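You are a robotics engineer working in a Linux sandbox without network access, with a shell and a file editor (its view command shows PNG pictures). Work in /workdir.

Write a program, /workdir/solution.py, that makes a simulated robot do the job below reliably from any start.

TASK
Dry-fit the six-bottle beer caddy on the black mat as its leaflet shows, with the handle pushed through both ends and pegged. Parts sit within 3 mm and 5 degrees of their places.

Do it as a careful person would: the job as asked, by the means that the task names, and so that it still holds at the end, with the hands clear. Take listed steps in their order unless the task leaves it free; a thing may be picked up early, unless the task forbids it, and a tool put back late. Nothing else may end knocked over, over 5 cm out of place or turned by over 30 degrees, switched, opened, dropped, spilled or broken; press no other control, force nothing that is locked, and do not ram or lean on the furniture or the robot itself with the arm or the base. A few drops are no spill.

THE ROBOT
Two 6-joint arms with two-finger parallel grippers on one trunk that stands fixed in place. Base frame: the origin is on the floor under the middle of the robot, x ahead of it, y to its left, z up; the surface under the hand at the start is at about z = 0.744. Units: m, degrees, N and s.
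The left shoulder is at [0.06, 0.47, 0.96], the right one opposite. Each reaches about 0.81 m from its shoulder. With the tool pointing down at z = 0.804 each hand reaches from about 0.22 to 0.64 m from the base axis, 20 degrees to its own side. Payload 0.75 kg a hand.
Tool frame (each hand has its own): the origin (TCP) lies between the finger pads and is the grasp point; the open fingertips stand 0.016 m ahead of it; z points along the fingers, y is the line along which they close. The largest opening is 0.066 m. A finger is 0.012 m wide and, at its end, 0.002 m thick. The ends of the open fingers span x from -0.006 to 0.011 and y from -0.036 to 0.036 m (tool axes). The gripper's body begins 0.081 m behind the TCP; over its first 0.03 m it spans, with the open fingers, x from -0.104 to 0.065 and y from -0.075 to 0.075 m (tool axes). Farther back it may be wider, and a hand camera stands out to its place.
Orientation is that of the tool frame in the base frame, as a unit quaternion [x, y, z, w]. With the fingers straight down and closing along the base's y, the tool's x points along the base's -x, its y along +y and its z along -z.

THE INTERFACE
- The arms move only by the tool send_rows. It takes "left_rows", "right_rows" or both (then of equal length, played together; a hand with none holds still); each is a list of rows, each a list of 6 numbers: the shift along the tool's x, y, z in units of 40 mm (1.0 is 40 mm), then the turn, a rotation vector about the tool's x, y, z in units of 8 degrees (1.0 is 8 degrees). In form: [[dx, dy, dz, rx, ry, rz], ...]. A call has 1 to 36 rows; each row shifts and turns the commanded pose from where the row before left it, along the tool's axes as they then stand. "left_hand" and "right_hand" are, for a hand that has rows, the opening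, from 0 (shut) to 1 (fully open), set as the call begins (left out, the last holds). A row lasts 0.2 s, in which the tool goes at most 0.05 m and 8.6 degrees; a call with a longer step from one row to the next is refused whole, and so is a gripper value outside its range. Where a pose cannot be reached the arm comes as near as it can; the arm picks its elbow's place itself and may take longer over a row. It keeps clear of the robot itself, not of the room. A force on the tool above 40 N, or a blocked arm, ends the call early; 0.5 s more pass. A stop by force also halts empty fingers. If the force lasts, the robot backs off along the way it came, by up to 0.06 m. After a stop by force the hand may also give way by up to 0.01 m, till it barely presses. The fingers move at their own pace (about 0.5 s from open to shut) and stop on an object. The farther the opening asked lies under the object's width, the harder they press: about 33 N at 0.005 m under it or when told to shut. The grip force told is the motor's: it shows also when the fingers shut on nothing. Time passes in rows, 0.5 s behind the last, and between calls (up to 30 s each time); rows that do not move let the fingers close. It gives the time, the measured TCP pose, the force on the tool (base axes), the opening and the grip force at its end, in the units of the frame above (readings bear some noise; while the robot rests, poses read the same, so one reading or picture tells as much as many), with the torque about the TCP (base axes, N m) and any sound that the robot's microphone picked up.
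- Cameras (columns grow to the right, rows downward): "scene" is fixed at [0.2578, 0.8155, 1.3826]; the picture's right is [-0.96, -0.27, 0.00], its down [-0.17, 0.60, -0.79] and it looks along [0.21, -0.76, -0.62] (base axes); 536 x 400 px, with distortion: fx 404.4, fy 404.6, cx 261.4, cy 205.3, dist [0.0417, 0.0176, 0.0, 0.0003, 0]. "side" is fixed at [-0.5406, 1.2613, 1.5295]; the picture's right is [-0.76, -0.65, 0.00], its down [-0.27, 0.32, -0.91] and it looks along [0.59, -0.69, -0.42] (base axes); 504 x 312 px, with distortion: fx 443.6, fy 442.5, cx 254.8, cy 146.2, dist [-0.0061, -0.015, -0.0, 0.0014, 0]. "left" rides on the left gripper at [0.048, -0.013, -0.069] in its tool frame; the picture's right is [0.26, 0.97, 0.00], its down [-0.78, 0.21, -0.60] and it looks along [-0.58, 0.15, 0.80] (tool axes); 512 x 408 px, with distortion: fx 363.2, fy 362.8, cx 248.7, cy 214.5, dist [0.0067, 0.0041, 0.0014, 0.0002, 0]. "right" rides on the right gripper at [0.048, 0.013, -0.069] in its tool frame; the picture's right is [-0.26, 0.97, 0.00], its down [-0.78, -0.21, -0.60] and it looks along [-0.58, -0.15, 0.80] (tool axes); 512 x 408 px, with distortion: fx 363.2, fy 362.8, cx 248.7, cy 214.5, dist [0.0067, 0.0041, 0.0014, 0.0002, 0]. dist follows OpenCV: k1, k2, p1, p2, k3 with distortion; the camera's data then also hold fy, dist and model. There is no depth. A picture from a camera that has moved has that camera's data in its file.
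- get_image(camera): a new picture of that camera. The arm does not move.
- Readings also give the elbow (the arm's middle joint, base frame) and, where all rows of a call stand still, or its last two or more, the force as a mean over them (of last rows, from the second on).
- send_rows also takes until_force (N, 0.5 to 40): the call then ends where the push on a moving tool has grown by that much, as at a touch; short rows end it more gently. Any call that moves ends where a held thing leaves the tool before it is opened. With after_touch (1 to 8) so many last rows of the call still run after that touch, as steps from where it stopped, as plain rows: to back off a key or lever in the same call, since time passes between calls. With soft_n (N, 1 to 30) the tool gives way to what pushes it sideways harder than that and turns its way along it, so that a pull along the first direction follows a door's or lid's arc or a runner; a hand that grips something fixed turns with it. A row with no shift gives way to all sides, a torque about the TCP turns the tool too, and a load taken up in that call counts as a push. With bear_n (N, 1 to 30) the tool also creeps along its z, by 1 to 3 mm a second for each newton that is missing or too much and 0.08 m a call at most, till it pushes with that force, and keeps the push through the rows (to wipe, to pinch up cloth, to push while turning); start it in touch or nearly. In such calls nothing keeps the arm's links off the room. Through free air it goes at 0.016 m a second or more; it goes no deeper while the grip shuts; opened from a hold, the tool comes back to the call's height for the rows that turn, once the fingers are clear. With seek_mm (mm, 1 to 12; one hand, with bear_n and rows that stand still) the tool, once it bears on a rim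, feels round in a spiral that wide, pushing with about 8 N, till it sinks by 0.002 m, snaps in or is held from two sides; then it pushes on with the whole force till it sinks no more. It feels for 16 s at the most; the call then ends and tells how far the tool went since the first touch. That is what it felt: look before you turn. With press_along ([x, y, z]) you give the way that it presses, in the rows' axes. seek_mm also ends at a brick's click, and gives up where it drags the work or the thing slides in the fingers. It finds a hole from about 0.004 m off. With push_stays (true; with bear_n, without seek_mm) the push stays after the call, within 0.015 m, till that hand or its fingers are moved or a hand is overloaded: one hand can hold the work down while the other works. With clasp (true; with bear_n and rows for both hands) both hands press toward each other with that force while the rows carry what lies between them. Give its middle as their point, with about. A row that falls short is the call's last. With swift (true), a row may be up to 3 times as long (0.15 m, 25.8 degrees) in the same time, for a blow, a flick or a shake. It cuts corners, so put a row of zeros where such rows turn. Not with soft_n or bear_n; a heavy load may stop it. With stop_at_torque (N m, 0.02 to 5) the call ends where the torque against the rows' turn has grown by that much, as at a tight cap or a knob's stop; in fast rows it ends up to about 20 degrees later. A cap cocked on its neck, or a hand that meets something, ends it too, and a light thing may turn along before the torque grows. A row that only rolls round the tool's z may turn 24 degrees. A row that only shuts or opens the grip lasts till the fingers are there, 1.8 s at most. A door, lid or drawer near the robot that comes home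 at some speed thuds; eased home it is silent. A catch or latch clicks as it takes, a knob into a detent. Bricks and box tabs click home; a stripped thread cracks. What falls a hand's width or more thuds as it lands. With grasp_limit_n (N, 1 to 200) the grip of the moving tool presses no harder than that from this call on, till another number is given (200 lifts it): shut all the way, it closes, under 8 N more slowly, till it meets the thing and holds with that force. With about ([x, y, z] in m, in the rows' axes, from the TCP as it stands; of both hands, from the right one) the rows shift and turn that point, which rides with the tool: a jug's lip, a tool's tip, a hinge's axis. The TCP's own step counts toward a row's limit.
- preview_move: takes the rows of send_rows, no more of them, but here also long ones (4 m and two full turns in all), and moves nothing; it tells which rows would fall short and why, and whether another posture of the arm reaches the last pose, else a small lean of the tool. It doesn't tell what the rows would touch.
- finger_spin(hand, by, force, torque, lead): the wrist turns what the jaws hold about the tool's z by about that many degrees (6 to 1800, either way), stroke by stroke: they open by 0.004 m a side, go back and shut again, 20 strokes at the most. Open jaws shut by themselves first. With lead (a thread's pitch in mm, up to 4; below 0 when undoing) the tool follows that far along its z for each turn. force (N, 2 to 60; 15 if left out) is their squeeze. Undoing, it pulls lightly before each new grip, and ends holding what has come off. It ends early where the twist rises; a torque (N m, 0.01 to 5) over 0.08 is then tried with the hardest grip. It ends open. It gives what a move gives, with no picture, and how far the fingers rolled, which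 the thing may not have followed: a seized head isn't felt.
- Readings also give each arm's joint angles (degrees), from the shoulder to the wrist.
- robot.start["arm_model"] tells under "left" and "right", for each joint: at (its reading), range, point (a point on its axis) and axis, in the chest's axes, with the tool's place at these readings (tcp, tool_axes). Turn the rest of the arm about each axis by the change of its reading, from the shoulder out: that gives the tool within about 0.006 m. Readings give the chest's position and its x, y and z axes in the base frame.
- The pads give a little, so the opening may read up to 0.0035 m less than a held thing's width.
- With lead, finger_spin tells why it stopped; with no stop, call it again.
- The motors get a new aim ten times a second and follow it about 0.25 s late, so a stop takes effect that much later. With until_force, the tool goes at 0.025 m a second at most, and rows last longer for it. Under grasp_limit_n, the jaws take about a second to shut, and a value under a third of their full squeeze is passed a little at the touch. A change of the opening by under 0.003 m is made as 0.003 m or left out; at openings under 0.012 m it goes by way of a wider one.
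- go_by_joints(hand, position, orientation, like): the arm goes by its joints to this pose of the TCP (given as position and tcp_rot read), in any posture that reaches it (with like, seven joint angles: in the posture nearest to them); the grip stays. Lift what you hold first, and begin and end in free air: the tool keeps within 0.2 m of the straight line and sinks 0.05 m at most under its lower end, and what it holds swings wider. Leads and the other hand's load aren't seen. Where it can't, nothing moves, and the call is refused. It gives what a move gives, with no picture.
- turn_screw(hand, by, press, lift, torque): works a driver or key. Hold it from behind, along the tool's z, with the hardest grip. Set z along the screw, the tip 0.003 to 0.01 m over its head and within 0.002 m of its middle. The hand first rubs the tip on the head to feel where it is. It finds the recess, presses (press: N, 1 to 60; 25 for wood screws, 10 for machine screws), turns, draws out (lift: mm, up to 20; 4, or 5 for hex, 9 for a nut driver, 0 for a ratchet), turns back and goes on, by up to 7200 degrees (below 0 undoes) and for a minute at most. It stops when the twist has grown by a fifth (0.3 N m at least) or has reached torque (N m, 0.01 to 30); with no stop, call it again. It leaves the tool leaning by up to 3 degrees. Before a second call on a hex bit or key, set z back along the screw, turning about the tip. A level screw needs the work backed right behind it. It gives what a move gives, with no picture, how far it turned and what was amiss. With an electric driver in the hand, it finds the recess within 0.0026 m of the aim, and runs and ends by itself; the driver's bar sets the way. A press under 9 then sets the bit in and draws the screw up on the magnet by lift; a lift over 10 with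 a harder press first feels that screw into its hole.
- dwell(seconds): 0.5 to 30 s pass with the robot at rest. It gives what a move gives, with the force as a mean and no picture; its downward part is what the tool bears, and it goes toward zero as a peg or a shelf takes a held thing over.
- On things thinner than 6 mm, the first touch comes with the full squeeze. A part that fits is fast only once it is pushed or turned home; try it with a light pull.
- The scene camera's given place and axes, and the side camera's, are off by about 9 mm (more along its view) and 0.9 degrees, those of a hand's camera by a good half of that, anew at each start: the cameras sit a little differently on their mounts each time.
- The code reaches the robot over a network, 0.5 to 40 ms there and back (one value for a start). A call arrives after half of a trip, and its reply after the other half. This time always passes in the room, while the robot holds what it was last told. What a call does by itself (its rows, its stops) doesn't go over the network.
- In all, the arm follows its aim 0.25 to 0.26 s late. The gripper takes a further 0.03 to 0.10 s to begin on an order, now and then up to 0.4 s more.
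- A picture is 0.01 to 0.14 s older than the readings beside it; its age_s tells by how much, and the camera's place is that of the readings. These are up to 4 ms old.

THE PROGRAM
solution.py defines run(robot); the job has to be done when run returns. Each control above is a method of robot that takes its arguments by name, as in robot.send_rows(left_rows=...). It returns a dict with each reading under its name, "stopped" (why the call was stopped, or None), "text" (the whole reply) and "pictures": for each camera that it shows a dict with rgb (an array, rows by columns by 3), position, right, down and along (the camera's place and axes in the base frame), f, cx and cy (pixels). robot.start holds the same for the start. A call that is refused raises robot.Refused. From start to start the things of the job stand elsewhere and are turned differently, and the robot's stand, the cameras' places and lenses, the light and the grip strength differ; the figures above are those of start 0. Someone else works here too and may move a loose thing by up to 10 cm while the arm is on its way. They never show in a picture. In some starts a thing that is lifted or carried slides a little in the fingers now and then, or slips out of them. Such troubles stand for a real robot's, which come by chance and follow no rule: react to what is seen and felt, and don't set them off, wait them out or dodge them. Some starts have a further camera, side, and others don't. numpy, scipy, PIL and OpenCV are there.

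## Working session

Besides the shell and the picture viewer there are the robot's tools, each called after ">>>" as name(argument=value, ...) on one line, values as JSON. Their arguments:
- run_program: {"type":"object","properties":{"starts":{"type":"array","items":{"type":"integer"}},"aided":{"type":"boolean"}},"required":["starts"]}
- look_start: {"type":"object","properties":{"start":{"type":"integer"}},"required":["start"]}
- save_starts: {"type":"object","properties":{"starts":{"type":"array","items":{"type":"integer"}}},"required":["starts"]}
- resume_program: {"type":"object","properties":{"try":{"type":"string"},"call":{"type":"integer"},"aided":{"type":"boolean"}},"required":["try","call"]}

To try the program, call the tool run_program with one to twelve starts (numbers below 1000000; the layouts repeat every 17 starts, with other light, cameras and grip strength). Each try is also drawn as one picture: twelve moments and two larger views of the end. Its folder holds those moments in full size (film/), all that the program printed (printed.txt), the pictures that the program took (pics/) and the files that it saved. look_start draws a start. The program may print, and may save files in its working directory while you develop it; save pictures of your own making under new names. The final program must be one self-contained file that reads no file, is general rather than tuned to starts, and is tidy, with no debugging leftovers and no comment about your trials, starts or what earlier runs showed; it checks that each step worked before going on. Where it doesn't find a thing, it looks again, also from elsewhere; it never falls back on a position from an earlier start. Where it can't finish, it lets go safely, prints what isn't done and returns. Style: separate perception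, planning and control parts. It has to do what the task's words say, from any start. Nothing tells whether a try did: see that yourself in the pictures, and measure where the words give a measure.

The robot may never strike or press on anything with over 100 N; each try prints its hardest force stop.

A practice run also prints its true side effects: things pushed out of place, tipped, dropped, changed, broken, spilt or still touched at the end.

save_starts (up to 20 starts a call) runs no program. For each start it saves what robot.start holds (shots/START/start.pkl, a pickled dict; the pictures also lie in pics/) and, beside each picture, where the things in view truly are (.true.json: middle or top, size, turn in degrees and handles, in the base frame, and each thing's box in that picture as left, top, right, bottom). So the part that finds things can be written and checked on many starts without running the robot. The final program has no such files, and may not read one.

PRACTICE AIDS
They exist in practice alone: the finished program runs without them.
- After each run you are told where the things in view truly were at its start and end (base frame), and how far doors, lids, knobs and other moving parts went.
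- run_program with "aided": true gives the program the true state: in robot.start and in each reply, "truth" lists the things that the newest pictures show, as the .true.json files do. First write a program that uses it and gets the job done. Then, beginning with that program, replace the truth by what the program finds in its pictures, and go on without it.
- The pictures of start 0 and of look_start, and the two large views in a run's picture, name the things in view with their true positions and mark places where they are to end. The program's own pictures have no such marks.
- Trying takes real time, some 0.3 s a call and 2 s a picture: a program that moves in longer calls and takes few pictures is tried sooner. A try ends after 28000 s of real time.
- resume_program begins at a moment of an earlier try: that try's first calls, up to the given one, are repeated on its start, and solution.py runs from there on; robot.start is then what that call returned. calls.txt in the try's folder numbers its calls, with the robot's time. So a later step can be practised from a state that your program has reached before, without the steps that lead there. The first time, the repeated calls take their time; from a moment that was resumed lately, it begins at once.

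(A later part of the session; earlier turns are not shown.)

```bash
cd /workdir; cat src/bc_kit.py src/c_view.py
```

```text
# ---------------------------------------------------------------- the kit and its bench

QUARTER = rz(90 * DEG)
TURNS_Z = [np.eye(4), frame(rz(np.pi))]
TURNS_XZ = TURNS_Z + [frame(rx(np.pi)), frame(ry(np.pi))]
MORTISE, CROSSING, SLOT, POST, BORE = 112, 35.85, 76.1, 84.5, 127.2  # mm from the floor's middle


class Kind:
    """One sort of part: its solid, the turns that leave it unchanged, and its places in the floor's axes."""

    def __init__(self, name, shape, twins, places, red=False):
        self.name, self.shape, self.twins, self.places, self.red = name, shape, np.array(twins), places, red
        volumes = np.prod(2 * shape.boxes.halves, 1)
        self.weight, self.centre = 9.81 * 560 * volumes.sum(), volumes @ shape.boxes.poses[:, :3, 3] / volumes.sum()


def placed(turn, x, y, z):
    return frame(turn, np.array([x, y, z]) * MM)


def floor_kind():
    inner, outer = MORTISE - 6.4, MORTISE + 6.4
    mortises = [oblong(s * inner, s * outer, -40.5, 40.5) for s in (1, -1)]
    with_groove = mirrored([(inner, -3.4), (inner, -40.5), (outer, -40.5), (outer, 40.5), (inner, 40.5), (inner, 3.4)])
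    outline = oblong(-132, 132, -95, 95)
    shape = Shape([Prism("xyz", outline, -18, -6, mortises), Prism("xyz", outline, -6, 0, [with_groove])],
                  boxes=Boxes.spanning((-inner, inner, -40.5, 40.5, -18, 0), (-132, 132, 40.5, 95, -18, 0), (-132, 132, -95, -40.5, -18, 0),
                                       (outer, 132, -40.5, 40.5, -18, 0), (-132, -outer, -40.5, 40.5, -18, 0)))
    return Kind("floor", shape, TURNS_Z, [])


def panel_kind():
    half = [(38, -16), (40, -14), (40, 0), (95, 0), (95, 90), (89.4, 90), (89.4, 103), (87.4, 105), (81.6, 105),
            (79.6, 103), (79.6, 12), (72.6, 12), (72.6, 88.5), (71.1, 90), (63.7, 90), (63.7, 106), (27.8, 206.8),
            (27.3, 222.5), (21.2, 235), (8, 240)]
    side = Boxes.join([Boxes.spanning((79.6, 89.4, -6, 6, 90, 105)),
                       Boxes.spanning((-30, 0, -6, 6, 0, 107)).at(placed(ry(-np.arctan2(35.9, 100.8)), 63.7, 0, 106))])
    boxes = Boxes.join([Boxes.spanning((-40, 40, -6, 6, -16, 0), (-95, 95, -6, 6, 0, 90), (-63.7, 63.7, -6, 6, 90, 106),
                                       (-27.8, 27.8, -6, 6, 106, 240)), *[side.at(turn) for turn in TURNS_Z]])
    shape = Shape([Prism("xzy", mirrored(half), -6, 6, [oblong(-9.7, 9.7, 207.1, 226.6)])], boxes=boxes)
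    return Kind("end panel", shape, TURNS_Z, [placed(QUARTER, s * MORTISE, 0, 0) for s in (1, -1)])


def long_divider_kind():
    outer, inner = CROSSING + 3.45, CROSSING - 3.45
    half = [(102, 0), (105, 3), (105, 76), (outer + 2, 76), (outer, 74), (outer, 41), (inner, 41), (inner, 74),
            (inner - 2, 76)]
    return Kind("long divider", Shape([Prism("xzy", mirrored(half), -3, 3)]), TURNS_Z, [placed(np.eye(3), 0, 0, -6)])


def short_divider_kind():
    half = [(3.5, 35.5), (3.5, 2), (5.5, 0), (67.5, 0), (67.5, 70)]
    return Kind("short divider", Shape([Prism("xzy", mirrored(half), -3, 3)]), TURNS_Z,
                [placed(QUARTER, s * CROSSING, 0, 0) for s in (1, -1)])


def slat_kind(name, heights, red):
    shape = Shape([Prism("xyz", mirrored([(105.2, -6), (105.2, -2.9), (124, -2.9), (124, 2.9), (105.2, 2.9), (105.2, 6)]), -13, 13)],
                  boxes=Boxes.spanning((-105.2, 105.2, -6, 6, -13, 13), (-124, 124, -2.9, 2.9, -13, 13)))
    return Kind(name, shape, TURNS_XZ, [placed(np.eye(3), 0, s * SLOT, z) for z in heights for s in (1, -1)], red)


def rail_kind():
    holes = [oblong(s * MORTISE - 6.7, s * MORTISE + 6.7, -5.6, 5.6) for s in (1, -1)]
    return Kind("top rail", Shape([Prism("xyz", oblong(-130, 130, -16, 16), -5.5, 5.5, holes)]), TURNS_XZ,
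                [placed(np.eye(3), 0, s * POST, 95.5) for s in (1, -1)])


def handle_kind():
    section = mirrored([(8.3, -9), (9, -8.3), (9, 8.3), (8.3, 9)])
    rims = [ring_mark(s * BORE, 0, z, 4.5) for s in (1, -1) for z in (9, -9)]
    return Kind("handle", Shape([Prism("yzx", section, -147.3, 147.3)], rims, rounded=True), TURNS_XZ,
                [placed(np.eye(3), 0, 0, 216.1)])


def peg_kind():
    shape = Shape([Prism("xyz", circle(0, 0, 7.5), 0, 25), Prism("xyz", circle(0, 0, 4), -26, 0)])
    return Kind("peg", shape, [frame(rz(k * 15 * DEG)) for k in range(24)],
                [placed(np.eye(3), s * BORE, 0, 225.1) for s in (1, -1)], red=True)


FLOOR, PANEL, LONG, SHORT = floor_kind(), panel_kind(), long_divider_kind(), short_divider_kind()
PALE, RED = slat_kind("pale slat", (25, 77), False), slat_kind("red slat", (51,), True)
RAIL, HANDLE, PEG = rail_kind(), handle_kind(), peg_kind()

# The bench's axes: the origin on the table under the mat's middle, x away from the robot, y to the left.
MAT = Shape([block(-108.5, 108.5, -154.5, 154.5, 0, 2)])
ON_MAT = placed(QUARTER.T, 0, 0, 20)
NOTCHES = 187.2 + 42.1 * np.arange(6)


def racks():
    """The plates and racks that are screwed to the bench."""
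    walls = np.r_[171, np.c_[NOTCHES - 6.6, NOTCHES + 6.6].ravel(), 413]
    comb = [(171, 4), *[(y, z) for a, b in walls.reshape(-1, 2) for y, z in ((a, 10), (a, 19.5), (b, 19.5), (b, 10))][1:-1],
            (413, 4)]
    spans = [(-223.5, -203.4), (-63.2, -43.2)]
    teeth = Boxes.spanning(*[(*span, a, b, 4, 19.5) for span in spans for a, b in walls.reshape(-1, 2)])
    slats = [block(-268, 62, 165, 422, 0, 4), block(27, 63, 189, 296, 4, 25)]
    rails = [block(-273, -119, -140, 140, 0, 4), *[block(-271, -122, s * 75, s * 85, 4, 12) for s in (1, -1)]]
    boards = [block(-266.5, 68, -416, -165, 0, 4),
              *[block(-101, 9, a, b, 4, 21.6) for a, b in ((-201.3, -183), (-261.3, -208.7), (-323, -268.7), (-386.8, -336.6), (-413, -400.2))],
              *[block(-217 + t * 3.7, -217 + t * 15.3, -290.5 + s * 59.5, -290.5 + s * 80, 4, 28) for s in (1, -1) for t in (1, -1)]]
    return [Shape(slats + [Prism("yzx", comb, *span) for span in spans], boxes=Boxes.join([teeth, Shape(slats).boxes])),
            Shape(rails), Shape(boards)]


RACKS = racks()
# Each part in its rack, with its play there along and across (mm) and in turn (degrees).
RACKED = [(FLOOR, ON_MAT, (6, 6, 2.5)), *[(PANEL, placed(np.eye(3), -47, y, 22), (2, 0.7, 0.3)) for y in (-330.3, -393.8)],
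          (LONG, placed(QUARTER, -217, -290.7, 8), (5, 0.5, 0.3)),
          *[(SHORT, placed(np.eye(3), -47, y, 6), (4, 0.7, 0.3)) for y in (-205.3, -265.3)],
          *[(RED if k < 2 else PALE, placed(np.eye(3), -133, y, 23), (7, 0.6, 0.3)) for k, y in enumerate(NOTCHES)],
          *[(RAIL, placed(QUARTER, x, 0, 17.5), (6, 5, 2.5)) for x in (-140, -202)],
          (HANDLE, placed(QUARTER, -260, -10, 21), (15, 6, 2.5))]
# The table, the wall, the leaflet and the neighbours' things, none of which may be touched.
TABLE = Boxes.spanning((-310, 500, -1500, 1500, -60, 0))
SURROUNDINGS = Boxes.join([
    Boxes.spanning((330, 500, -1500, 1500, 0, 1200), (-310, 330, -1100, -432, 0, 45), (-310, 330, 600, 1500, 0, 140),
                   (130, 330, -1100, -470, 0, 260)),
    Boxes.spanning((0, 120, -50, 400, 0, 295)).at(placed(ry(28 * DEG), 128, 0, 0))])


# ---------------------------------------------------------------- perception: one picture

class Picture:
    """A camera picture with its lens, and what can be measured in it."""

    TURNS = 8

    def __init__(self, data):
        self.rgb = np.asarray(data["rgb"], np.float32)
        self.size = np.array(self.rgb.shape[1::-1])
        self.given = np.array([[data["f"], data.get("fy", data["f"])], [data["cx"], data["cy"]]], float)
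        self.focal, self.centre = self.given
        self.dist = np.array(data.get("dist", np.zeros(5)), float)
        axes = np.c_[data["right"], data["down"], data["along"]]
        self.told = frame(Rotation.from_matrix(axes).as_matrix(), data["position"])
        self.smooth = cv2.GaussianBlur(self.rgb, (0, 0), 0.6)
        self.maps = {}

    def set_lens(self, errors):
        self.focal, self.centre = self.given[0] * (1 + errors[0]), self.given[1] + errors[1:]

    def project(self, points):
        """Pixels of points given in the camera's axes."""
        xy = np.clip(points[..., :2] / np.maximum(points[..., 2:], 1e-3), -2, 2)
        x, y = xy[..., 0], xy[..., 1]
        k1, k2, p1, p2, k3 = self.dist
        r2 = x * x + y * y
        radial = 1 + np.minimum(r2, 1.2) * (k1 + np.minimum(r2, 1.2) * (k2 + np.minimum(r2, 1.2) * k3))
        u = x * radial + 2 * p1 * x * y + p2 * (r2 + 2 * x * x)
        v = y * radial + p1 * (r2 + 2 * y * y) + 2 * p2 * x * y
        return np.stack([u, v], -1) * self.focal + self.centre

    def rays(self, pixels):
        """Directions, in the camera's axes, in which pixels look."""
        ray = np.concatenate([(pixels - self.centre) / self.focal, np.ones_like(pixels[..., :1])], -1)
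        for _ in range(4):
            ray[..., :2] += (pixels - self.project(ray)) / self.focal
        return ray

    def inside(self, pixels, margin=3):
        return np.all((pixels >= margin) & (pixels <= self.size - 1 - margin), -1)

    def flow(self, points):
        """How pixels move with points (camera's axes): n x 2 x 3."""
        out = np.zeros((len(points), 2, 3))
        out[:, 0, 0] = out[:, 1, 1] = 1
        out[:, :, 2] = -points[:, :2] / points[:, 2:]
        return out * self.focal[:, None] / points[:, 2, None, None]

    def sample(self, pixels, image=None):
        image = self.smooth if image is None else image
        flat = pixels.reshape(-1, 2).astype(np.float32)
        flat = np.vstack([flat, np.zeros((-len(flat) % 256 + 256, 2), np.float32)]).reshape(-1, 256, 2)
        out = cv2.remap(image, flat, None, cv2.INTER_LINEAR, borderMode=cv2.BORDER_REPLICATE)
        out = out.reshape(flat.shape[0] * 256, -1)
        return out[:pixels.size // 2].reshape(*pixels.shape[:-1], out.shape[1])

    def steps(self, pixels, normals, lengths, reach):
        """Colour steps across short stretches of edge: offsets (n x k) and how telling each is."""
        across = np.arange(-reach - 2, reach + 2.01, 0.5)
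        along = np.linspace(-0.4, 0.4, 7)[:, None] * lengths[:, None, None]
        tangents = normals[:, ::-1] * [1, -1]
        grid = (pixels[:, None, None] + along[..., None] * tangents[:, None, None]
                + across[:, None] * normals[:, None, None])
        colour = self.sample(grid).mean(1)
        rise = norm(colour[:, 2:] - colour[:, :-2])
        strength = rise / (12 + 0.25 * norm(colour[:, 1:-1]))
        a, b, c = rise[:, :-2], rise[:, 1:-1], rise[:, 2:]
        peak = np.where((b > a) & (b >= c), strength[:, 1:-1], 0)
        offset = across[2:-2] + 0.25 * (a - c) / np.minimum(a - 2 * b + c, -1e-6)
        best = np.argsort(-peak, 1)[:, :max(3, int(reach * 0.7))]
        peak = np.take_along_axis(peak, best, 1)
        return np.take_along_axis(offset, best, 1), peak ** 2 / (peak ** 2 + 0.1 ** 2)

    def edge_maps(self, blur):
        """For each direction of a normal: how much more edge lies near a pixel than is usual there."""
        if "edges" not in self.maps:
            image = cv2.GaussianBlur(self.rgb, (0, 0), 0.9)
            gx, gy = (cv2.Sobel(image, -1, *d, scale=0.125) for d in ((1, 0), (0, 1)))
            xx, yy, xy = (cv2.GaussianBlur(np.sum(g, 2), (0, 0), 0.8) for g in (gx * gx, gy * gy, gx * gy))
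            angle = 0.5 * np.arctan2(2 * xy, xx - yy)
            rise = np.sqrt(np.hypot(xx - yy, 2 * xy))
            pixels = np.dstack(np.meshgrid(*[np.arange(n, dtype=np.float32) for n in self.size]))
            step = np.dstack([np.cos(angle), np.sin(angle)])
            ridge = np.all([rise >= cv2.remap(rise, pixels + s * step, None, cv2.INTER_LINEAR) for s in (1, -1)], 0)
            strength = rise / (12 + 0.25 * norm(image))
            strength = ridge * strength ** 2 / (strength ** 2 + 0.09 ** 2)
            self.maps["edges"] = [
                (strength * np.exp((np.cos(2 * (angle - k * np.pi / self.TURNS)) - 1) * 7)).astype(np.float32)
                for k in range(self.TURNS)]
        if blur not in self.maps:
            layers = []
            for layer in self.maps["edges"]:
                near = cv2.GaussianBlur(layer, (0, 0), blur) * blur * 2.3
                near = near / (0.7 + 0.3 * near)
                layers.append(np.pad(near - 0.7 * cv2.blur(near, (41, 41)), 1))
            self.maps[blur] = np.array(layers)
        return self.maps[blur]

    def lookup(self, maps, pixels, layers):
        """Values of the padded maps at pixels; nought outside the picture."""
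        u = np.clip(pixels[..., 0] + 1.5, 0, self.size[0] + 1).astype(np.int32)
        v = np.clip(pixels[..., 1] + 1.5, 0, self.size[1] + 1).astype(np.int32)
        return maps.ravel()[(layers * maps.shape[1] + v) * maps.shape[2] + u]

    def layers(self, normals):
        return np.round(np.arctan2(normals[:, 1], normals[:, 0]) * self.TURNS / np.pi).astype(np.int32) % self.TURNS


class Stretches:
    """The short stretches of edge that solids show to a camera."""

    def __init__(self, picture, camera, solids, wanted, screens, spacing=12, margin=3):
        """solids: (shape, pose) pairs; wanted: whose edges to take; screens: boxes that also hide things."""
        eye = camera[:3, 3]
        parts = [self.cut(picture, camera, index, *solids[index], spacing, margin) for index in wanted]
        self.owner, self.edge, self.point, self.pixel, self.normal, self.length, lift = (
            np.concatenate(column) for column in zip(*parts))
        probe = self.point + lift * 0.15 * MM
        back = unit(eye - probe)
        clear = np.isinf(screens.entry(eye, probe + back * 2 * MM))
        for index, (shape, pose) in enumerate(solids):
            rows = np.flatnonzero(clear & (norm(np.cross(back, apply(pose, shape.middle) - eye)) < shape.radius))
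            if len(rows):
                ends = probe[rows] + back[rows] * np.where(self.owner[rows] == index, 0.4 * MM, 2 * MM)[:, None]
                clear[rows] = np.isinf(shape.entry(local(pose, eye), local(pose, ends)))
        self.keep(clear)

    @staticmethod
    def cut(picture, camera, index, shape, pose, spacing, margin):
        to_camera = inv(camera) @ pose
        sight = unit(local(pose, camera[:3, 3]) - shape.edges[:, :2].mean(1))
        facing = np.einsum("ij,ikj->ik", sight, shape.edges[:, 2:]) > 0
        outline = facing[:, 0] != facing[:, 1]
        edge = np.flatnonzero(np.where(shape.soft, outline, facing.any(1)))
        a, b = (apply(to_camera, shape.edges[edge, k]) for k in (0, 1))
        front = np.maximum(a[:, 2], b[:, 2]) > 0.03
        edge, a, b = edge[front], a[front], b[front]
        cut = np.clip((0.02 - a[:, 2]) / np.where(a[:, 2] == b[:, 2], 1e-9, b[:, 2] - a[:, 2]), 0, 1)
        s0, s1 = np.where(a[:, 2] < 0.02, cut, 0), np.where(b[:, 2] < 0.02, cut, 1)
        p0, p1 = a + s0[:, None] * (b - a), a + s1[:, None] * (b - a)
        span = norm(p1[:, :2] / p1[:, 2:] - p0[:, :2] / p0[:, 2:]) * picture.focal[0]
        count = np.where(span > 3.5, np.ceil(span / spacing), 0).astype(int)
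        row = np.repeat(np.arange(len(edge)), count)
        even = (np.arange(len(row)) - np.repeat(np.cumsum(count) - count, count) + 0.5) / count[row]
        true = even * p0[row, 2] / (even * p0[row, 2] + (1 - even) * p1[row, 2])
        point = p0[row] + true[:, None] * (p1 - p0)[row]
        pixel = picture.project(point)
        tangent = unit(picture.project(point + 1e-4 * unit(b - a)[row]) - pixel)
        ok = picture.inside(pixel, margin)
        row, edge = row[ok], edge[row[ok]]
        lift = unit(shape.edges[edge, 2] + shape.edges[edge, 3]) @ pose[:3, :3].T
        return (np.full(len(row), index), edge, apply(camera, point[ok]), pixel[ok],
                tangent[ok, ::-1] * [1, -1], span[row] / count[row], lift)

    def __len__(self):
        return len(self.pixel)

    def add(self, **columns):
        vars(self).update(columns)

    def keep(self, mask):
        self.add(**{name: column[mask] for name, column in vars(self).items()})

    def crowded(self, within=2.5):
        """Marks stretches that run so close beside another that the picture merges them."""
        pairs = cKDTree(self.pixel).query_pairs(7, output_type="ndarray")
        i, j = pairs.T
        apart = np.abs(np.sum((self.pixel[j] - self.pixel[i]) * self.normal[i], 1))
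        close = ((np.abs(np.sum(self.normal[i] * self.normal[j], 1)) > 0.96) & (apart < within) & (apart > 0.6))
        out = np.zeros(len(self.pixel), bool)
        out[pairs[close].ravel()] = True
        return out
```

```bash
cd /workdir; cat src/d_belief.py src/e_track.py
```

```text
# ---------------------------------------------------------------- perception: what is believed, and how surely

def spread(place, turn):
    """Standard deviations of a small step from those of its shift (mm) and turn (degrees)."""
    return np.r_[np.broadcast_to(place, 3) * MM, np.broadcast_to(turn, 3) * DEG]


class Belief:
    """One Kalman filter over the errors of everything that is estimated."""

    def __init__(self):
        self.cov = np.zeros((0, 0))
        self.members = []

    def add(self, member, deviations):
        first = len(self.cov)
        self.cov = np.pad(self.cov, (0, len(deviations)))
        slot = slice(first, len(self.cov))
        self.cov[slot, slot] = np.diag(np.square(deviations))
        self.members.append(member)
        return slot

    def correct(self, step):
        for member in self.members:
            member.correct(step[member.slot])

    def save(self):
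        return self.cov.copy(), [member.value.copy() for member in self.members]

    def restore(self, saved):
        self.cov = saved[0].copy()
        for member, value in zip(self.members, saved[1]):
            member.value = value.copy()

    def gain(self, rows, weights):
        """The columns that the rows touch, and the matrix that turns their weighted sum into a correction."""
        used = np.flatnonzero(np.any(rows != 0, 0))
        info = (rows[:, used].T * weights) @ rows[:, used]
        return used, info, self.cov[:, used] @ np.linalg.inv(np.eye(len(used)) + info @ self.cov[np.ix_(used, used)])

    def narrowed(self, rows, weights):
        """The covariance after measurements with these rows and weights."""
        used, info, gain = self.gain(rows, weights)
        cov = self.cov - gain @ info @ self.cov[used]
        return (cov + cov.T) / 2

    def measure(self, rows, misses, deviations):
        weights = 1 / np.square(deviations)
        used, _, gain = self.gain(rows, weights)
        self.correct(gain @ (rows[:, used].T @ (weights * misses)))
        self.cov = self.narrowed(rows, weights)


class Lens:
    """The errors of a camera's focal length (as a share) and of its centre (pixels)."""

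    def __init__(self, belief):
        self.value = np.zeros(3)
        self.slot = belief.add(self, [0.008, 2.0, 2.0])

    def correct(self, step):
        self.value = self.value + step


class Frame:
    """Something rigid. Its value is its pose in its parent's axes."""

    def __init__(self, belief, parent, value, deviations):
        self.belief, self.parent, self.value = belief, parent, value
        self.slot = belief.add(self, deviations)

    def correct(self, step):
        self.value = self.value @ twist(step)

    @property
    def pose(self):
        return self.value if self.parent is None else self.parent.pose @ self.value

    def motion(self):
        """How each error moves this frame: rows of shift and turn about the base's origin."""
        out = np.zeros((6, len(self.belief.cov))) if self.parent is None else self.parent.motion()
        out[:, self.slot] = adjoint(self.pose)
        return out

    def against(self, other, at):
        """How each error moves this frame against another, in the axes of the pose 'at'."""
        return adjoint(inv(at)) @ (self.motion() - other.motion())

    def doubt(self, other, at=None):
        """Standard deviations of this frame's place and turn against another."""
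        rows = self.against(other, self.pose if at is None else at)
        return np.sqrt(np.abs(np.sum(rows @ self.belief.cov * rows, 1)))

    def attach(self, parent):
        """From now on this frame moves with another parent."""
        change = np.eye(len(self.belief.cov))
        change[self.slot] = self.against(parent, self.pose)
        self.belief.cov = change @ self.belief.cov @ change.T
        self.parent, self.value = parent, inv(parent.pose) @ self.pose

    def relabel(self, turn):
        """Gives the frame other axes."""
        change = np.eye(len(self.belief.cov))
        change[self.slot, self.slot] = adjoint(inv(turn))
        self.belief.cov, self.value = change @ self.belief.cov @ change.T, self.value @ turn

    def disturb(self, deviations, at=None):
        """Adds doubt, given in the axes of the pose 'at'."""
        carry = np.eye(6) if at is None else adjoint(inv(self.pose) @ at)
        self.belief.cov[self.slot, self.slot] += carry * np.square(deviations) @ carry.T

    def reset(self, pose, deviations):
        """Forgets what was known: the frame is at about this pose."""
        self.value = inv(self.parent.pose) @ pose
        self.belief.cov[self.slot] = self.belief.cov[:, self.slot] = 0
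        self.disturb(deviations)

    def constrain(self, other, at, misses, deviations):
        """Takes in that this frame has to move by the misses against another, where the deviation is finite."""
        known = np.isfinite(deviations)
        self.belief.measure(self.against(other, at)[known], np.asarray(misses)[known], deviations[known])


class Body(Frame):
    """A solid in the scene. A part also has a kind."""

    def __init__(self, belief, parent, value, deviations, shape, kind=None):
        super().__init__(belief, parent, value, deviations)
        self.shape, self.kind = shape, kind
        self.lost = False
        self.place = None  # where it belongs, in the floor's axes, once it is fitted

    @property
    def root(self):
        """The frame with which this one stands or moves."""
        if self.kind is FLOOR or isinstance(self.parent, Hand):
            return self
        return self.parent

    @property
    def boxes(self):
        return self.shape.boxes.at(self.pose)


class Hand(Frame):
    """A tool frame. Its value is a wobble on top of the joints' readings, offsets and give under load."""

    WOBBLE, PLAY = spread(0.7, 0.12), np.array([0.12, 0.15, 0.15, 0.25, 0.25, 0.25]) * DEG

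    class Joints:
        def __init__(self, belief, linkage):
            self.belief, self.linkage, self.value = belief, linkage, np.zeros(18)
            self.slot = belief.add(self, np.r_[np.array([0.8, 1.0, 1.2, 2, 2, 2]) * DEG, Hand.PLAY,
                                               np.array([0, 0.1, 0.15, 0.5, 0.5, 0.5]) * DEG])
            self.read = np.zeros(6)

        def correct(self, step):
            self.value = self.value + step

        def mix(self, read):
            return np.hstack([np.eye(6), np.eye(6), np.diag(self.linkage.loads(read))])

        def true(self, read):
            return read + self.mix(read) @ self.value

        def state(self):
            key = (self.read.tobytes(), self.value.tobytes())
            if getattr(self, "key", None) != key:
                q = self.true(self.read)
                self.key, self.known = key, (q, self.linkage.tool(q), self.linkage.screws(q) @ self.mix(self.read))
            return self.known

        @property
        def pose(self):
            return self.state()[1]

        def motion(self):
            out = np.zeros((6, len(self.belief.cov)))
            out[:, self.slot] = self.state()[2]
            return out

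    def __init__(self, belief, name):
        self.name, self.linkage = name, Linkage(name)
        super().__init__(belief, Hand.Joints(belief, self.linkage), np.eye(4), self.WOBBLE)
        self.opening = FULL_OPEN

    @property
    def q(self):
        """The joint angles that the arm truly has."""
        return self.parent.state()[0]

    def reading_for(self, q):
        """What the joints read when the tool is truly where the angles q put it."""
        q = self.linkage.joints(self.linkage.tool(q) @ inv(self.value))
        return q - (self.parent.true(q) - q)

    def follow(self, reply):
        """Takes in a reading; the tool's pose tells the joint angles more finely than they are given."""
        read = np.delete(reply[self.name + "_joint angles"], 2) * DEG
        tool = self.linkage.tool(read)
        told = frame(Rotation.from_quat(reply[self.name + "_tcp_rot"]).as_matrix(), reply[self.name + "_position"])
        rows = np.vstack([adjoint(inv(tool)) @ self.linkage.screws(read) / spread(0.06, 0.035)[:, None], np.eye(6) / (0.03 * DEG)])
        read = read + np.linalg.lstsq(rows, np.r_[gap(tool, told) / spread(0.06, 0.035), np.zeros(6)], rcond=None)[0]
        self.opening = max(reply[self.name + "_gripper_width"], 0)
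        self.move(read)

    def move(self, read):
        """The farther the arm moves, the less its old wobble tells."""
        kept = np.exp(-max(norm(read - self.parent.read) - 0.15 * DEG, 0) / 0.6)
        self.parent.read = read
        play = np.arange(6, 12) + self.parent.slot.start
        index, cov = np.r_[play, self.slot], self.belief.cov
        cov[index] *= kept
        cov[:, index] *= kept
        cov[index, index] += (1 - kept ** 2) * np.r_[self.PLAY, self.WOBBLE] ** 2
        self.parent.value[6:12] *= kept
        self.value = blend(np.eye(4), self.value, kept)

    def fingers(self):
        return [(shape, self.pose @ shift(y=side * self.opening / 2)) for side, shape in FINGERS.items()]


class Camera(Frame):
    def __init__(self, belief, parent, value):
        super().__init__(belief, parent, value, spread((6, 6, 10), 0.7) if parent is None else spread((3, 3, 8), 0.55))
        self.lens = Lens(belief)


class World:
    """The robot, the bench and the parts, as far as they are known."""

    def __init__(self, start):
        self.belief = Belief()
        self.hands = {name: Hand(self.belief, name) for name in HANDS}
        self.follow(start)
        self.cameras, self.pictures = {}, {name: Picture(data) for name, data in start["pictures"].items()}
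        for name, picture in self.pictures.items():
            hand = self.hands.get(name)
            self.cameras[name] = Camera(self.belief, hand, inv(hand.pose) @ picture.told if hand else picture.told)
        self.bench, self.bodies = None, []

    def follow(self, reply):
        for hand in self.hands.values():
            hand.follow(reply)

    def furnish(self, bench):
        """Expects the racks, and the parts in them, on a bench at about this pose."""
        self.bench = Frame(self.belief, None, bench, spread((10, 10, 3), (0.15, 0.15, 1)))
        self.mat = Body(self.belief, self.bench, np.eye(4), spread((5, 5, 0.2), (0.02, 0.02, 2)), MAT)
        self.bodies = [Body(self.belief, self.bench, np.eye(4), spread((1, 1, 0.3), 0.05), shape) for shape in RACKS]
        self.bodies.append(self.mat)
        for kind, pose, play in RACKED:
            part = Body(self.belief, self.bench, pose, spread(0.3, 0.2), kind.shape, kind)
            part.disturb(spread((*play[:2], 0), (0, 0, play[2])))
            self.bodies.append(part)
        for _ in PEG.places:
            self.bodies.append(Body(self.belief, self.bench, np.eye(4), spread(1, 1), PEG.shape, PEG))
            self.bodies[-1].lost = True
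        self.floor = self.parts(FLOOR)[0]
        self.floor.place = np.eye(4)

    def parts(self, kind=None):
        return [body for body in self.bodies if body.kind and kind in (None, body.kind)]

    def fitted(self, kind=None):
        return [part for part in self.parts(kind) if part.place is not None]

    def present(self):
        return [body for body in self.bodies if not body.lost]

    def held(self, hand):
        return next((body for body in self.bodies if body.parent is hand), None)

    def other(self, hand):
        return next(each for each in self.hands.values() if each is not hand)

    def slack(self, body):
        """How much room a body is given beyond its outline."""
        return 4 * MM if body.kind is PEG and body.parent is self.bench else 0.0


# ---------------------------------------------------------------- perception: matching edges

class Evidence:
    """How much edge (pixels) of a body a picture should show, and which share of it is there beyond chance.

    Both are given for all edges, and then for those that tell the body's place along each of its axes."""

    def __init__(self, amount=np.zeros(4), found=np.zeros(4)):
        self.amount, self.found = amount, found
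        self.support = found / np.maximum(amount, 1e-6)

    def __add__(self, other):
        return Evidence(self.amount + other.amount, self.found + other.found)

    @property
    def margin(self):
        return self.found - 0.25 * self.amount

    @property
    def against(self):
        return self.margin[0] < -12 or np.any(self.found[1:] - 0.15 * self.amount[1:] < -4)


class Sighting:
    """One picture, set against what the world is believed to be."""

    def __init__(self, world, name, picture):
        self.world, self.belief, self.picture, self.name = world, world.belief, picture, name
        self.camera = world.cameras[name]
        self.rng = np.random.default_rng(0)
        self.play = {body: self.belief.cov[body.slot, body.slot].copy() for body in world.bodies}
        self.evidence = {}

    def solids(self):
        """What can be seen: (frame, shape, pose) of the bodies and the fingers, and the boxes of the arms."""
        solids = [(body, body.shape, body.pose) for body in self.world.present()]
        screens = []
        for hand in self.world.hands.values():
            solids += [(hand, shape, pose) for shape, pose in hand.fingers()]
            if hand is not self.camera.parent:
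                screens += [hand.linkage.hand(hand.opening).at(hand.pose), hand.linkage.links(hand.q)]
            else:
                screens += [roots.at(hand.pose @ shift(y=side * hand.opening / 2)) for side, roots in FINGER_ROOTS.items()]
        return solids, Boxes.join(screens)

    def stretches(self, frames, firm=None, spacing=12, margin=3):
        """The visible edges of some frames, with how each error moves their pixels.

        Firm edges are those that the body's own play leaves in place; firm=None takes all."""
        lens, picture, eye = self.camera.lens, self.picture, self.camera.pose
        picture.set_lens(lens.value)
        solids, screens = self.solids()
        wanted = [k for k, solid in enumerate(solids) if solid[0] in frames]
        seen = Stretches(picture, eye, [solid[1:] for solid in solids], wanted, screens, spacing, margin)
        pull = picture.flow(local(eye, seen.point)) @ eye[:3, :3].T
        pull = np.concatenate([pull, np.cross(seen.point[:, None], pull)], 2)
        flow, own = np.zeros((len(pull), 2, len(self.belief.cov))), self.camera.motion()
        still, axis = np.ones(len(pull), bool), np.ones((len(pull), 4))
        for k in np.unique(seen.owner):
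            body, mine = solids[k][0], seen.owner == k
            flow[mine] = pull[mine] @ (body.motion() - own)
            rows = np.einsum("ni,nij->nj", seen.normal[mine], pull[mine]) @ adjoint(body.pose)
            axis[mine, 1:] = unit(rows[:, :3]) ** 2
            if body in self.play and body.root is not body:
                still[mine] = np.sum(rows @ self.play[body] * rows, 1) < 2.0 ** 2
        flow[:, :, lens.slot] = np.dstack([seen.pixel - picture.centre, np.tile(np.eye(2), (len(pull), 1, 1))])
        seen.add(flow=flow, rows=np.einsum("ni,nij->nj", seen.normal, flow), firm=still, axis=axis,
                 edge=seen.edge + 1000 * seen.owner, owner=np.array([frames.index(solids[k][0]) for k in seen.owner], int))
        if firm is not None:
            seen.keep(still == firm)
        return seen

    def worth(self, seen, trust=1.0):
        """The weight of each stretch: those of one edge share its bias."""
        trust = trust * np.minimum(seen.length / 10, 1) * np.where(seen.crowded(), 0.15, 1)
        _, edge = np.unique(seen.edge, return_inverse=True)
        scale = self.picture.focal[0] / norm(seen.point - self.camera.pose[:3, 3])
        bias = 0.3 ** 2 + (0.2 * MM * scale) ** 2
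        return trust / (0.4 ** 2 + bias * np.bincount(edge, trust)[edge] / 2)

    def search(self, frames, firm, start, blur):
        """The correction that lays the edges best on those of the picture; None if there is no need to search."""
        seen = self.stretches(frames, firm, spacing=20, margin=-25 if blur > 3 else 0)
        if len(seen) < 2:
            return None
        seen.keep(self.rng.permutation(len(seen))[:220])
        used = np.flatnonzero(np.any(seen.flow != 0, (0, 1)))
        values, vectors = np.linalg.eigh(self.belief.cov[np.ix_(used, used)])
        whiten = vectors[:, values > 1e-14] / np.sqrt(values[values > 1e-14])
        root = self.belief.cov[:, used] @ whiten
        moves = seen.flow.reshape(-1, len(root)) @ root
        _, sizes, modes = np.linalg.svd(moves / np.sqrt(len(seen)), full_matrices=False)
        count = min(np.sum(sizes > 1.0), 7)
        if count == 0:
            return None
        sizes, modes = sizes[:count], modes[:count]
        now, moves = modes @ whiten.T @ start[used], (modes @ moves.T).astype(np.float32)
        maps, layers = self.picture.edge_maps(blur), self.picture.layers(seen.normal)
        weights, pixels = (seen.length / 20).astype(np.float32), seen.pixel.astype(np.float32)

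        def score(steps):
            shifted = pixels + (steps.astype(np.float32) @ moves).reshape(len(steps), -1, 2)
            return self.picture.lookup(maps, shifted, layers) @ weights - 0.15 * np.sum((steps + now) ** 2, 1)

        width = np.ones(count) * 1.3 if blur > 3 else np.minimum(1.2, 3 / sizes)
        number = int(np.clip(150 * np.prod(np.maximum(width * sizes / blur, 1)), 600, 20000))
        steps = self.rng.normal(size=(number, count)) * width * self.rng.uniform(0.3, 1.2, (number, 1))
        for jitter in (1.2, 0.8, 0.5, 0.3):
            best = steps[np.argsort(-score(steps))[:50]]
            noise = self.rng.normal(size=(1000, count)) * np.minimum(jitter * blur / sizes, 0.4)
            steps = np.vstack([best, np.repeat(best, 20, 0) + noise])
        return start + root @ (steps[np.argmax(score(steps))] @ modes)

    def solve(self, seen, start, sigma):
        """The correction that fits the stretches to the steps that lie about sigma from them."""
        likely = seen.strength * np.exp(-0.5 * ((seen.offset - seen.moved[:, None]) / sigma) ** 2)
        total = likely.sum(1)
        misses = np.sum(likely * seen.offset, 1) / np.maximum(total, 1e-9)
        seen.add(weight=self.worth(seen, total / (total + 0.08)) / max(sigma, 1) ** 2)
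        used, _, gain = self.belief.gain(seen.rows, seen.weight)
        step = gain @ (seen.rows[:, used].T @ (seen.weight * (misses + seen.rows @ start)))
        seen.add(moved=seen.rows @ (step - start))
        return step

    def probe(self, frames, firm=None):
        """The stretches, with the colour steps that lie across them."""
        seen = self.stretches(frames, firm)
        offset, strength = self.picture.steps(seen.pixel, seen.normal, seen.length, 8)
        seen.add(offset=offset, strength=strength, moved=np.zeros(len(seen)))
        return seen

    @staticmethod
    def weigh(seen, count):
        """The evidence for each of the frames."""
        near = np.abs(seen.offset - seen.moved[:, None])
        hit = np.max(seen.strength * np.exp(-0.5 * (near / 1.0) ** 2), 1, initial=0)
        chance = np.sum(seen.strength * ((near > 2.5) & (near < 8)), 1) * 0.2
        amounts = [seen.axis.T * seen.length * (seen.owner == k) for k in range(count)]
        return [Evidence(amount.sum(1), amount @ (hit - chance)) for amount in amounts]

    def lay(self, frames, firm=None):
        """Fits the frames' edges to the picture, and keeps the result as far as the picture bears it out."""
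        saved, step = self.belief.save(), np.zeros(len(self.belief.cov))

        def move_to(new):
            self.belief.restore(saved)
            self.belief.correct(new)
            return new

        searched = False
        for blur in (4, 2.5):
            found = self.search(frames, firm, step, blur)
            if found is not None:
                step, searched = move_to(found), True
        for sigmas in ((2.5, 2, 1.5), (1.5, 1.1, 0.9)):
            seen, start = self.probe(frames, firm), step
            if len(seen) < 2:
                move_to(0 * step)
                return False
            for sigma in sigmas:
                step = self.solve(seen, start, sigma)
            move_to(step)
        for k, evidence in enumerate(self.weigh(seen, len(frames))):
            doubted = evidence.margin < (np.array([10, 5, 5, 5]) if searched and len(frames) == 1 else -3)
            seen.keep((seen.owner != k) | np.all(seen.axis[:, doubted] < 0.3, 1))
        if len(seen) < 2 or sum(self.weigh(seen, len(frames)), Evidence()).margin[0] < (10 if searched else 0):
            move_to(0 * step)
            return False
        move_to(self.solve(seen, start, 0.8))
        self.belief.cov = self.belief.narrowed(seen.rows, seen.weight)
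        return True

    def absorb(self):
        """Takes in the edges that stand firmly together, and the loose ones body by body, the plainest first."""
        bodies = self.world.present()
        seen = self.stretches(bodies, spacing=25, margin=-10)
        firm, loose = (np.bincount(seen.owner, seen.length * mask, len(bodies)) for mask in (seen.firm, ~seen.firm))
        groups = [(amount / 2, [body], False) for body, amount in zip(bodies, loose)]
        for root in {body.root: None for body in bodies}:
            family = [k for k, body in enumerate(bodies) if body.root is root and firm[k] > 0]
            groups.append((firm[family].sum(), [bodies[k] for k in family], True))
        for amount, frames, still in sorted(groups, key=lambda group: -group[0]):
            if amount > 10:
                self.lay(frames, still)
        self.assess()

    def assess(self):
        bodies = self.world.present()
        self.evidence = dict(zip(bodies, self.weigh(self.probe(bodies), len(bodies))))
        self.eye = self.camera.pose

    def regain(self, body, deviations, at=None):
        """Looks for a body that is not where it was thought to be, within so much of there."""
        saved, before = self.belief.save(), self.evidence[body]
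        body.disturb(deviations, at)
        if self.lay([body]):
            after = self.weigh(self.probe([body]), 1)[0]
            if after.support[0] > 0.35 and not after.against and after.margin.sum() > max(before.margin.sum(), 0) + 20:
                self.assess()
                return True
        self.belief.restore(saved)
        return False
```

```bash
cd /workdir; cat src/g_space.py src/h_fit.py
```

```text
# ---------------------------------------------------------------- planning: free space and ways through it

class Trouble(Exception):
    """A step did not work out."""


class Space:
    """What one arm, with what it carries, has to keep clear of."""

    SWEEP = np.array([0.65, 0.65, 0.5, 0.22, 0.3, 0.16])  # about how far each joint moves the hand, m per radian
    SAFE = 25 * MM

    def __init__(self, world, hand, opening=None, load=None, ignored=(), others=None):
        """load: (part, its pose in the tool's axes); others: boxes in the place of the other arm."""
        self.linkage = hand.linkage
        self.gripper = hand.linkage.hand(hand.opening if opening is None else opening)
        self.load = load and load[0].shape.boxes.at(load[1])
        self.sweep = self.SWEEP + (norm(self.load.poses[:, :3, 3]) + norm(self.load.halves)).max() * 0.6 if load else self.SWEEP
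        ignored = [*ignored, load and load[0]]
        things = [body.boxes.grown(world.slack(body)) for body in world.present() if body not in ignored]
        bench = Boxes.join([TABLE, SURROUNDINGS.grown(5 * MM)]).at(world.bench.pose)
        self.obstacles = Boxes.join([TRUNK, bench, *things, *([self.arm_of(world.other(hand))] if others is None else others)])

    @staticmethod
    def arm_of(hand, q=None, opening=None, margin=8 * MM):
        q = hand.q if q is None else q
        gripper = hand.linkage.hand(hand.opening if opening is None else opening)
        return Boxes.join([hand.linkage.links(q).grown(margin), gripper.at(hand.linkage.tool(q)).grown(margin)])

    def clearance(self, q, enough=SAFE):
        """The least gap that the arm and its load keep; -1 beyond the joints' limits."""
        upper, fore, wrist, tool = self.linkage.frames(q)
        upper, fore, wrist = (boxes.at(pose) for boxes, pose in zip(Linkage.LINKS, (upper, fore, wrist)))
        carried = Boxes.join([self.gripper, self.load] if self.load else [self.gripper]).at(tool)
        out = np.minimum(Boxes.join([fore, wrist, carried]).clearance(self.obstacles, enough), carried.clearance(upper, enough))
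        if self.load:
            out = np.minimum(out, self.load.at(tool).clearance(fore, enough))
        return np.where(self.linkage.leeway(q) < 0, -1, out)

    def reach(self, tools, enough=SAFE):
        """For rows of tool poses that follow each other: the joint angles, and the least clearance of each row."""
        q = self.linkage.joints(tools)
        good = np.all(self.linkage.leeway(q) > 0, -1) & np.all(np.abs(np.diff(q, axis=-2)) < 40 * DEG, (-1, -2))
        clear = np.full(good.shape, -1.0)
        if good.any():
            clear[good] = self.clearance(q[good], enough).min(-1)
        return q, clear

    def length(self, a, b):
        return norm((b - a) * self.sweep)

    def route(self, start, goal, patience=1500):
        """Corners of a free way in joint space. Near its ends the way may be as narrow as they are."""
        ends = np.array([start, goal])
        floors = np.minimum(self.clearance(ends), self.SAFE)
        if floors[1] < 0:
            raise Trouble("the goal is not free")
        floors = floors - 0.3 * np.abs(floors) - 0.2 * MM
        rng = np.random.default_rng(0)

        def free_part(a, b):
            """The last free point on the line from a to b."""
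            line = np.linspace(a, b, int(self.length(a, b) / 0.012) + 2)[1:]
            needed = np.minimum((floors + 0.12 * self.length(line[:, None], ends)).min(1), self.SAFE)
            for first in range(0, len(line), 24):
                blocked = np.flatnonzero(self.clearance(line[first:first + 24]) < needed[first:first + 24])
                if len(blocked):
                    return line[first + blocked[0] - 3] if first + blocked[0] >= 3 else a
            return b

        def joined(a, b):
            return np.array_equal(free_part(a, b), b)

        def escape(end):
            """A point up from an end, or back along its fingers."""
            tool = self.linkage.tool(end)
            away = unit(rng.uniform(0, 1) * EZ - rng.uniform(0, 1) * tool[:3, 2] + rng.normal(0, 0.25, 3))
            return self.linkage.joints(moved(tool, away * rng.uniform(0.03, 0.2)))

        if joined(start, goal):
            return [start, goal]
        trees = [[(end, None)] for end in ends]

        def grow(tree, aim):
            near = int(np.argmin(self.length(np.array([node for node, _ in tree]), aim)))
            new = free_part(tree[near][0], aim)
            if not np.array_equal(new, tree[near][0]):
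                tree.append((new, near))
            return np.array_equal(new, aim)

        def branch(tree):
            nodes, k = [], len(tree) - 1
            while k is not None:
                nodes.append(tree[k][0])
                k = tree[k][1]
            return nodes

        for turn in range(patience):
            side = turn % 2
            if turn < 8 or rng.random() < 0.4:
                aim = escape(trees[side][rng.integers(len(trees[side]))][0])
            else:
                aim = start + (goal - start) * rng.random() + rng.normal(0, min(0.25 + turn / 150, 1), 6) * [0.6, 0.6, 0.6, 1, 1, 1]
            size = len(trees[side])
            grow(trees[side], np.clip(aim, *(self.linkage.LIMITS + [0.01, -0.01]).T))
            if len(trees[side]) > size and grow(trees[1 - side], trees[side][-1][0]):
                return self.shortened(branch(trees[0])[::-1] + branch(trees[1])[1:], joined, rng)
        raise Trouble("no free way was found")

    def shortened(self, corners, joined, rng):
        for turn in range(16):
            k = 0
            while turn % 5 == 0 and k < len(corners) - 2:
                if joined(corners[k], corners[k + 2]):
                    del corners[k + 1]
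                else:
                    k += 1
            if len(corners) > 2:
                k = rng.integers(1, len(corners) - 1)
                cut = corners[k] + (corners[k + rng.choice([-1, 1])] - corners[k]) * rng.uniform(0.2, 0.7)
                if joined(corners[k - 1], cut) and joined(cut, corners[k + 1]):
                    corners[k] = cut
        return corners

    def paced(self, corners):
        """Joint angles for each row along a way: slowly where it is narrow, with a rest at each corner."""
        rows = []
        for a, b in zip(corners, corners[1:]):
            line = np.linspace(a, b, int(self.length(a, b) / 0.01) + 3)
            tools = self.linkage.tool(line)
            pace = np.clip(self.clearance(line, 0.05)[1:] * 0.9, 0.012, 0.044)
            turned = norm(rotvec(inv(tools[:-1]) @ tools[1:]))
            time_at = np.r_[0, np.cumsum(np.maximum(norm(np.diff(tools[:, :3, 3], axis=0)) / pace, turned / (8 * DEG)) + 1e-6)]
            shares = np.interp(np.linspace(0, time_at[-1], int(time_at[-1]) + 2)[1:], time_at, np.linspace(0, 1, len(line)))
            rows += [a + (b - a) * share for share in (*shares, 1)]
        return np.array(rows)


# ---------------------------------------------------------------- planning: how each part goes in

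def offset(point, place, turn=(0, 0, 0)):
    """A turn (degrees) about a point of a part, and then a shift (both mm)."""
    return moved(about(np.array(point) * MM, rot(np.array(turn) * DEG)), np.array(place) * MM)


class Stage:
    """One stroke of a fitting: the part's poses, as offsets from its seat, on the way into one support."""

    def __init__(self, mate, tolerance, path, slack, way=-EZ):
        """tolerance: of the first pose, or None where the joint guides; slack: how short (mm) the stroke may end."""
        self.mate, self.tolerance, self.path, self.slack, self.way = mate, tolerance, path, slack * MM, way


class Fitting:
    """One manner of putting a part into its place."""

    def __init__(self, world, place, mates, entry, stages, cost=0.0, end=0):
        """mates: (support, point of the joint in the seated part's axes); stages: a function of the wiggle (mm);
        end: the end of the part that the hand should keep away from."""
        self.world, self.place, self.entry, self.stages, self.cost, self.end = world, place, entry, stages, cost, end
        self.mates = [(support, np.array(point) * MM) for support, point in mates]

    def seat(self, mate=0):
        """The part's pose when it sits in its supports as these stand."""
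        nominal = self.world.floor.pose @ self.place
        points = np.array([point for _, point in self.mates])
        sockets = np.array([local(nominal, apply(support.pose @ inv(support.place) @ self.place, point))
                            for support, point in self.mates])
        turn = rot(np.cross(unit(points[-1] - points[0]), unit(sockets[-1] - sockets[0])))
        return nominal @ frame(turn, sockets[mate] - turn @ points[mate])

    def outline(self):
        """The part's poses from the entry on, without the wiggles."""
        poses = [self.entry]
        for pose in (pose for stage in self.stages(0) for pose in (stage.path[0], stage.path[-1])):
            count = int(norm(gap(poses[-1], pose) / spread(35, 15)) + 0.9)
            poses += [blend(poses[-1], pose, (k + 1) / count) for k in range(count)] or []
        return self.seat() @ np.array([*poses[:-1], pose])


def panel_fittings(world, place):
    tip = (0, 0, -16)

    def stages(wiggle):
        lean = (2.5, 0, 0)
        strokes = [(0, 0, 21), (0, 0, 14.5), (0, wiggle, 13.5), (0, -wiggle, 12.5), (0, 0, 9)]
        path = [offset(tip, stroke, lean) for stroke in strokes]
        return [Stage(0, spread((1, 0.35, 2), (1, 1, 0.3)), path, 4),
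                Stage(0, None, [path[-1], offset(tip, (0, 0, 6)), offset(tip, (0, 0, -2))], 4)]

    return [Fitting(world, place, [(world.floor, tip)], offset(tip, (0, 0, 45)), stages)]


def long_divider_fittings(world, place):
    """It passes between the end panels askew, and may lean toward the robot until it stands in the groove."""
    foot = (0, 0, 0)

    def fitting(lean, skew_):
        def pose(across, up, turn=0):
            return offset(foot, (0, across, up), (0, 0, turn)) @ offset(foot, (0, 0, 0), (lean, 0, 0))

        def stages(wiggle):
            path = [pose(0, 12, skew_ / 3), pose(0, 11), pose(0, 4.5), pose(wiggle, 3.5), pose(-wiggle, 2.5), pose(0, 0)]
            return [Stage(0, spread((0.6, 0.5, 2), (2, 0.4, 0.4)), path, 5)]

        return Fitting(world, place, [(world.floor, foot)], pose(0, 25, skew_), stages, lean / 10)

    return [fitting(lean, skew_) for lean in (0, 8, 14, 19, 24) for skew_ in (27, -27)]


def short_divider_fittings(world, place):
    top = (0, 0, 70)

    def stages(wiggle):
        strokes = [(0, 0, 75), (0, 0, 67), (wiggle / 2, wiggle / 2, 66), (-wiggle / 2, -wiggle / 2, 65), (0, 0, 58)]
        path = [offset(top, stroke) for stroke in strokes]
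        return [Stage(0, spread((0.8, 0.8, 2), 0.7), path, 6), Stage(0, None, [path[-1], offset(top, (0, 0, -2))], 4)]

    return [Fitting(world, place, [(world.fitted(LONG)[0], top)], offset(top, (0, 0, 100)), stages)]


def panel_mates(world, place, end, height):
    """The joints with both end panels, the one at the given end first."""
    panels = sorted(world.fitted(PANEL), key=lambda panel: -end * panel.place[0, 3])
    return [(panel, (side * MORTISE, 0, height - place[2, 3] / MM)) for panel, side in zip(panels, (end, -end))]


def spanning(end, height, along, first, second, across=0):
    """The offset of a part between the panels whose ends are so much (mm) above the height."""
    return offset((0, 0, 0), (along, across, height + (first + second) / 2), (0, end * (first - second) / (2 * MORTISE) / -DEG, 0))


def slat_fittings(world, place):
    """One shoulder goes in first and leans its panel outward a little, which makes room for the other."""
    lift = 118 - place[2, 3] / MM

    def fitting(end, drop):
        def stages(wiggle):
            strokes = [(-3, 5, 14), (-3, -11, 6), (0.5 + wiggle, -12, 5), (0.5 + wiggle, -13, -9), (0, -26, -26)]
            path = [spanning(end, lift, end * along, first, second) for along, first, second in strokes]
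            return [Stage(0, spread((0.7, 0.7, 2), (1, 0.5, 0.25)), path, 7),
                    Stage(0, None, [path[-1], shift(z=(drop - 1) * MM)], 4)]

        return Fitting(world, place, panel_mates(world, place, end, 100), spanning(end, lift, 0, 25, 30), stages, drop / 15, end)

    return [fitting(end, drop) for end in (1, -1) for drop in (*range(0, int(lift) - 30, 22), lift - 26)]


def rail_fittings(world, place):
    def fitting(end):
        def stages(wiggle):
            first = [(0, 4, 17), (0, -1.5, 12), (wiggle, -2.5, 11), (-wiggle, -3.5, 10), (0, -7, 6)]
            second = [(0, -7, 5), (0, -8, -1.5), (wiggle, -9, -2.5), (-wiggle, -9, -3.5), (0, -11, -9), (0, -16, -16)]
            return [Stage(mate, spread((0.35, 0.8, 2), (1, 0.5, 0.25)),
                          [spanning(end, 15, end * along, a, b) for along, a, b in strokes], 4)
                    for mate, strokes in enumerate((first, second))]

        return Fitting(world, place, panel_mates(world, place, end, 105), spanning(end, 15, 0, 25, 35), stages, end=end)

    return [fitting(end) for end in (1, -1)]


def handle_fittings(world, place):
    def fitting(end):
        def pose(reached, across=0, up=0):
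            return offset((0, 0, 0), (end * (reached - 147.3), across, up + 0.75))

        def stages(wiggle):
            def through(mate, face):
                strokes = [(-5, 0, 0), (1.5, 0, 0), (2, wiggle, wiggle), (2.5, -wiggle, wiggle), (3, -wiggle, -wiggle),
                           (3.5, wiggle, -wiggle), (4, 0, 0), (9, 0, 0)]
                return Stage(mate, spread((2, 0.35, 0.35), 0.6), [pose(face + a, b, c) for a, b, c in strokes], 4, end * EX)

            return [through(0, -118), Stage(0, None, [pose(-109), pose(90)], 8, end * EX), through(1, 106),
                    Stage(1, None, [pose(115), pose(147.3)], 3, end * EX)]

        return Fitting(world, place, panel_mates(world, place, -end, 216.1), pose(-150), stages, end=end)

    return [fitting(end) for end in (1, -1)]


def peg_fittings(world, place):
    tip = (0, 0, -26)

    def fitting(drop):
        def stages(wiggle):
            strokes = [(0, 0, 30), (0, 0, 24.5), (wiggle, 0, 24), (0, wiggle, 23.5), (-wiggle, 0, 23), (0, -wiggle, 22.5),
                       (0, 0, 22), (0, 0, 17)]
            path = [offset(tip, stroke) for stroke in strokes]
            return [Stage(0, spread((0.3, 0.3, 2), (1.5, 1.5, 30)), path, 4), Stage(0, None, [path[-1], shift(z=drop * MM)], 4)]

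        return Fitting(world, place, [(world.fitted(HANDLE)[0], tip)], offset(tip, (0, 0, 55)), stages, drop / 15)

    return [fitting(drop) for drop in (1, 8, 15)]


# The leaflet's steps after the floor: a kind, its fittings, and which of its places are filled, the far ones first.
STEPS = [(PANEL, panel_fittings, (0, 1)), (LONG, long_divider_fittings, (0,)), (SHORT, short_divider_fittings, (0, 1)),
         (PALE, slat_fittings, (0, 1)), (RED, slat_fittings, (0, 1)), (PALE, slat_fittings, (2, 3)),
         (RAIL, rail_fittings, (0, 1)), (HANDLE, handle_fittings, (0,)), (PEG, peg_fittings, (0, 1))]
```

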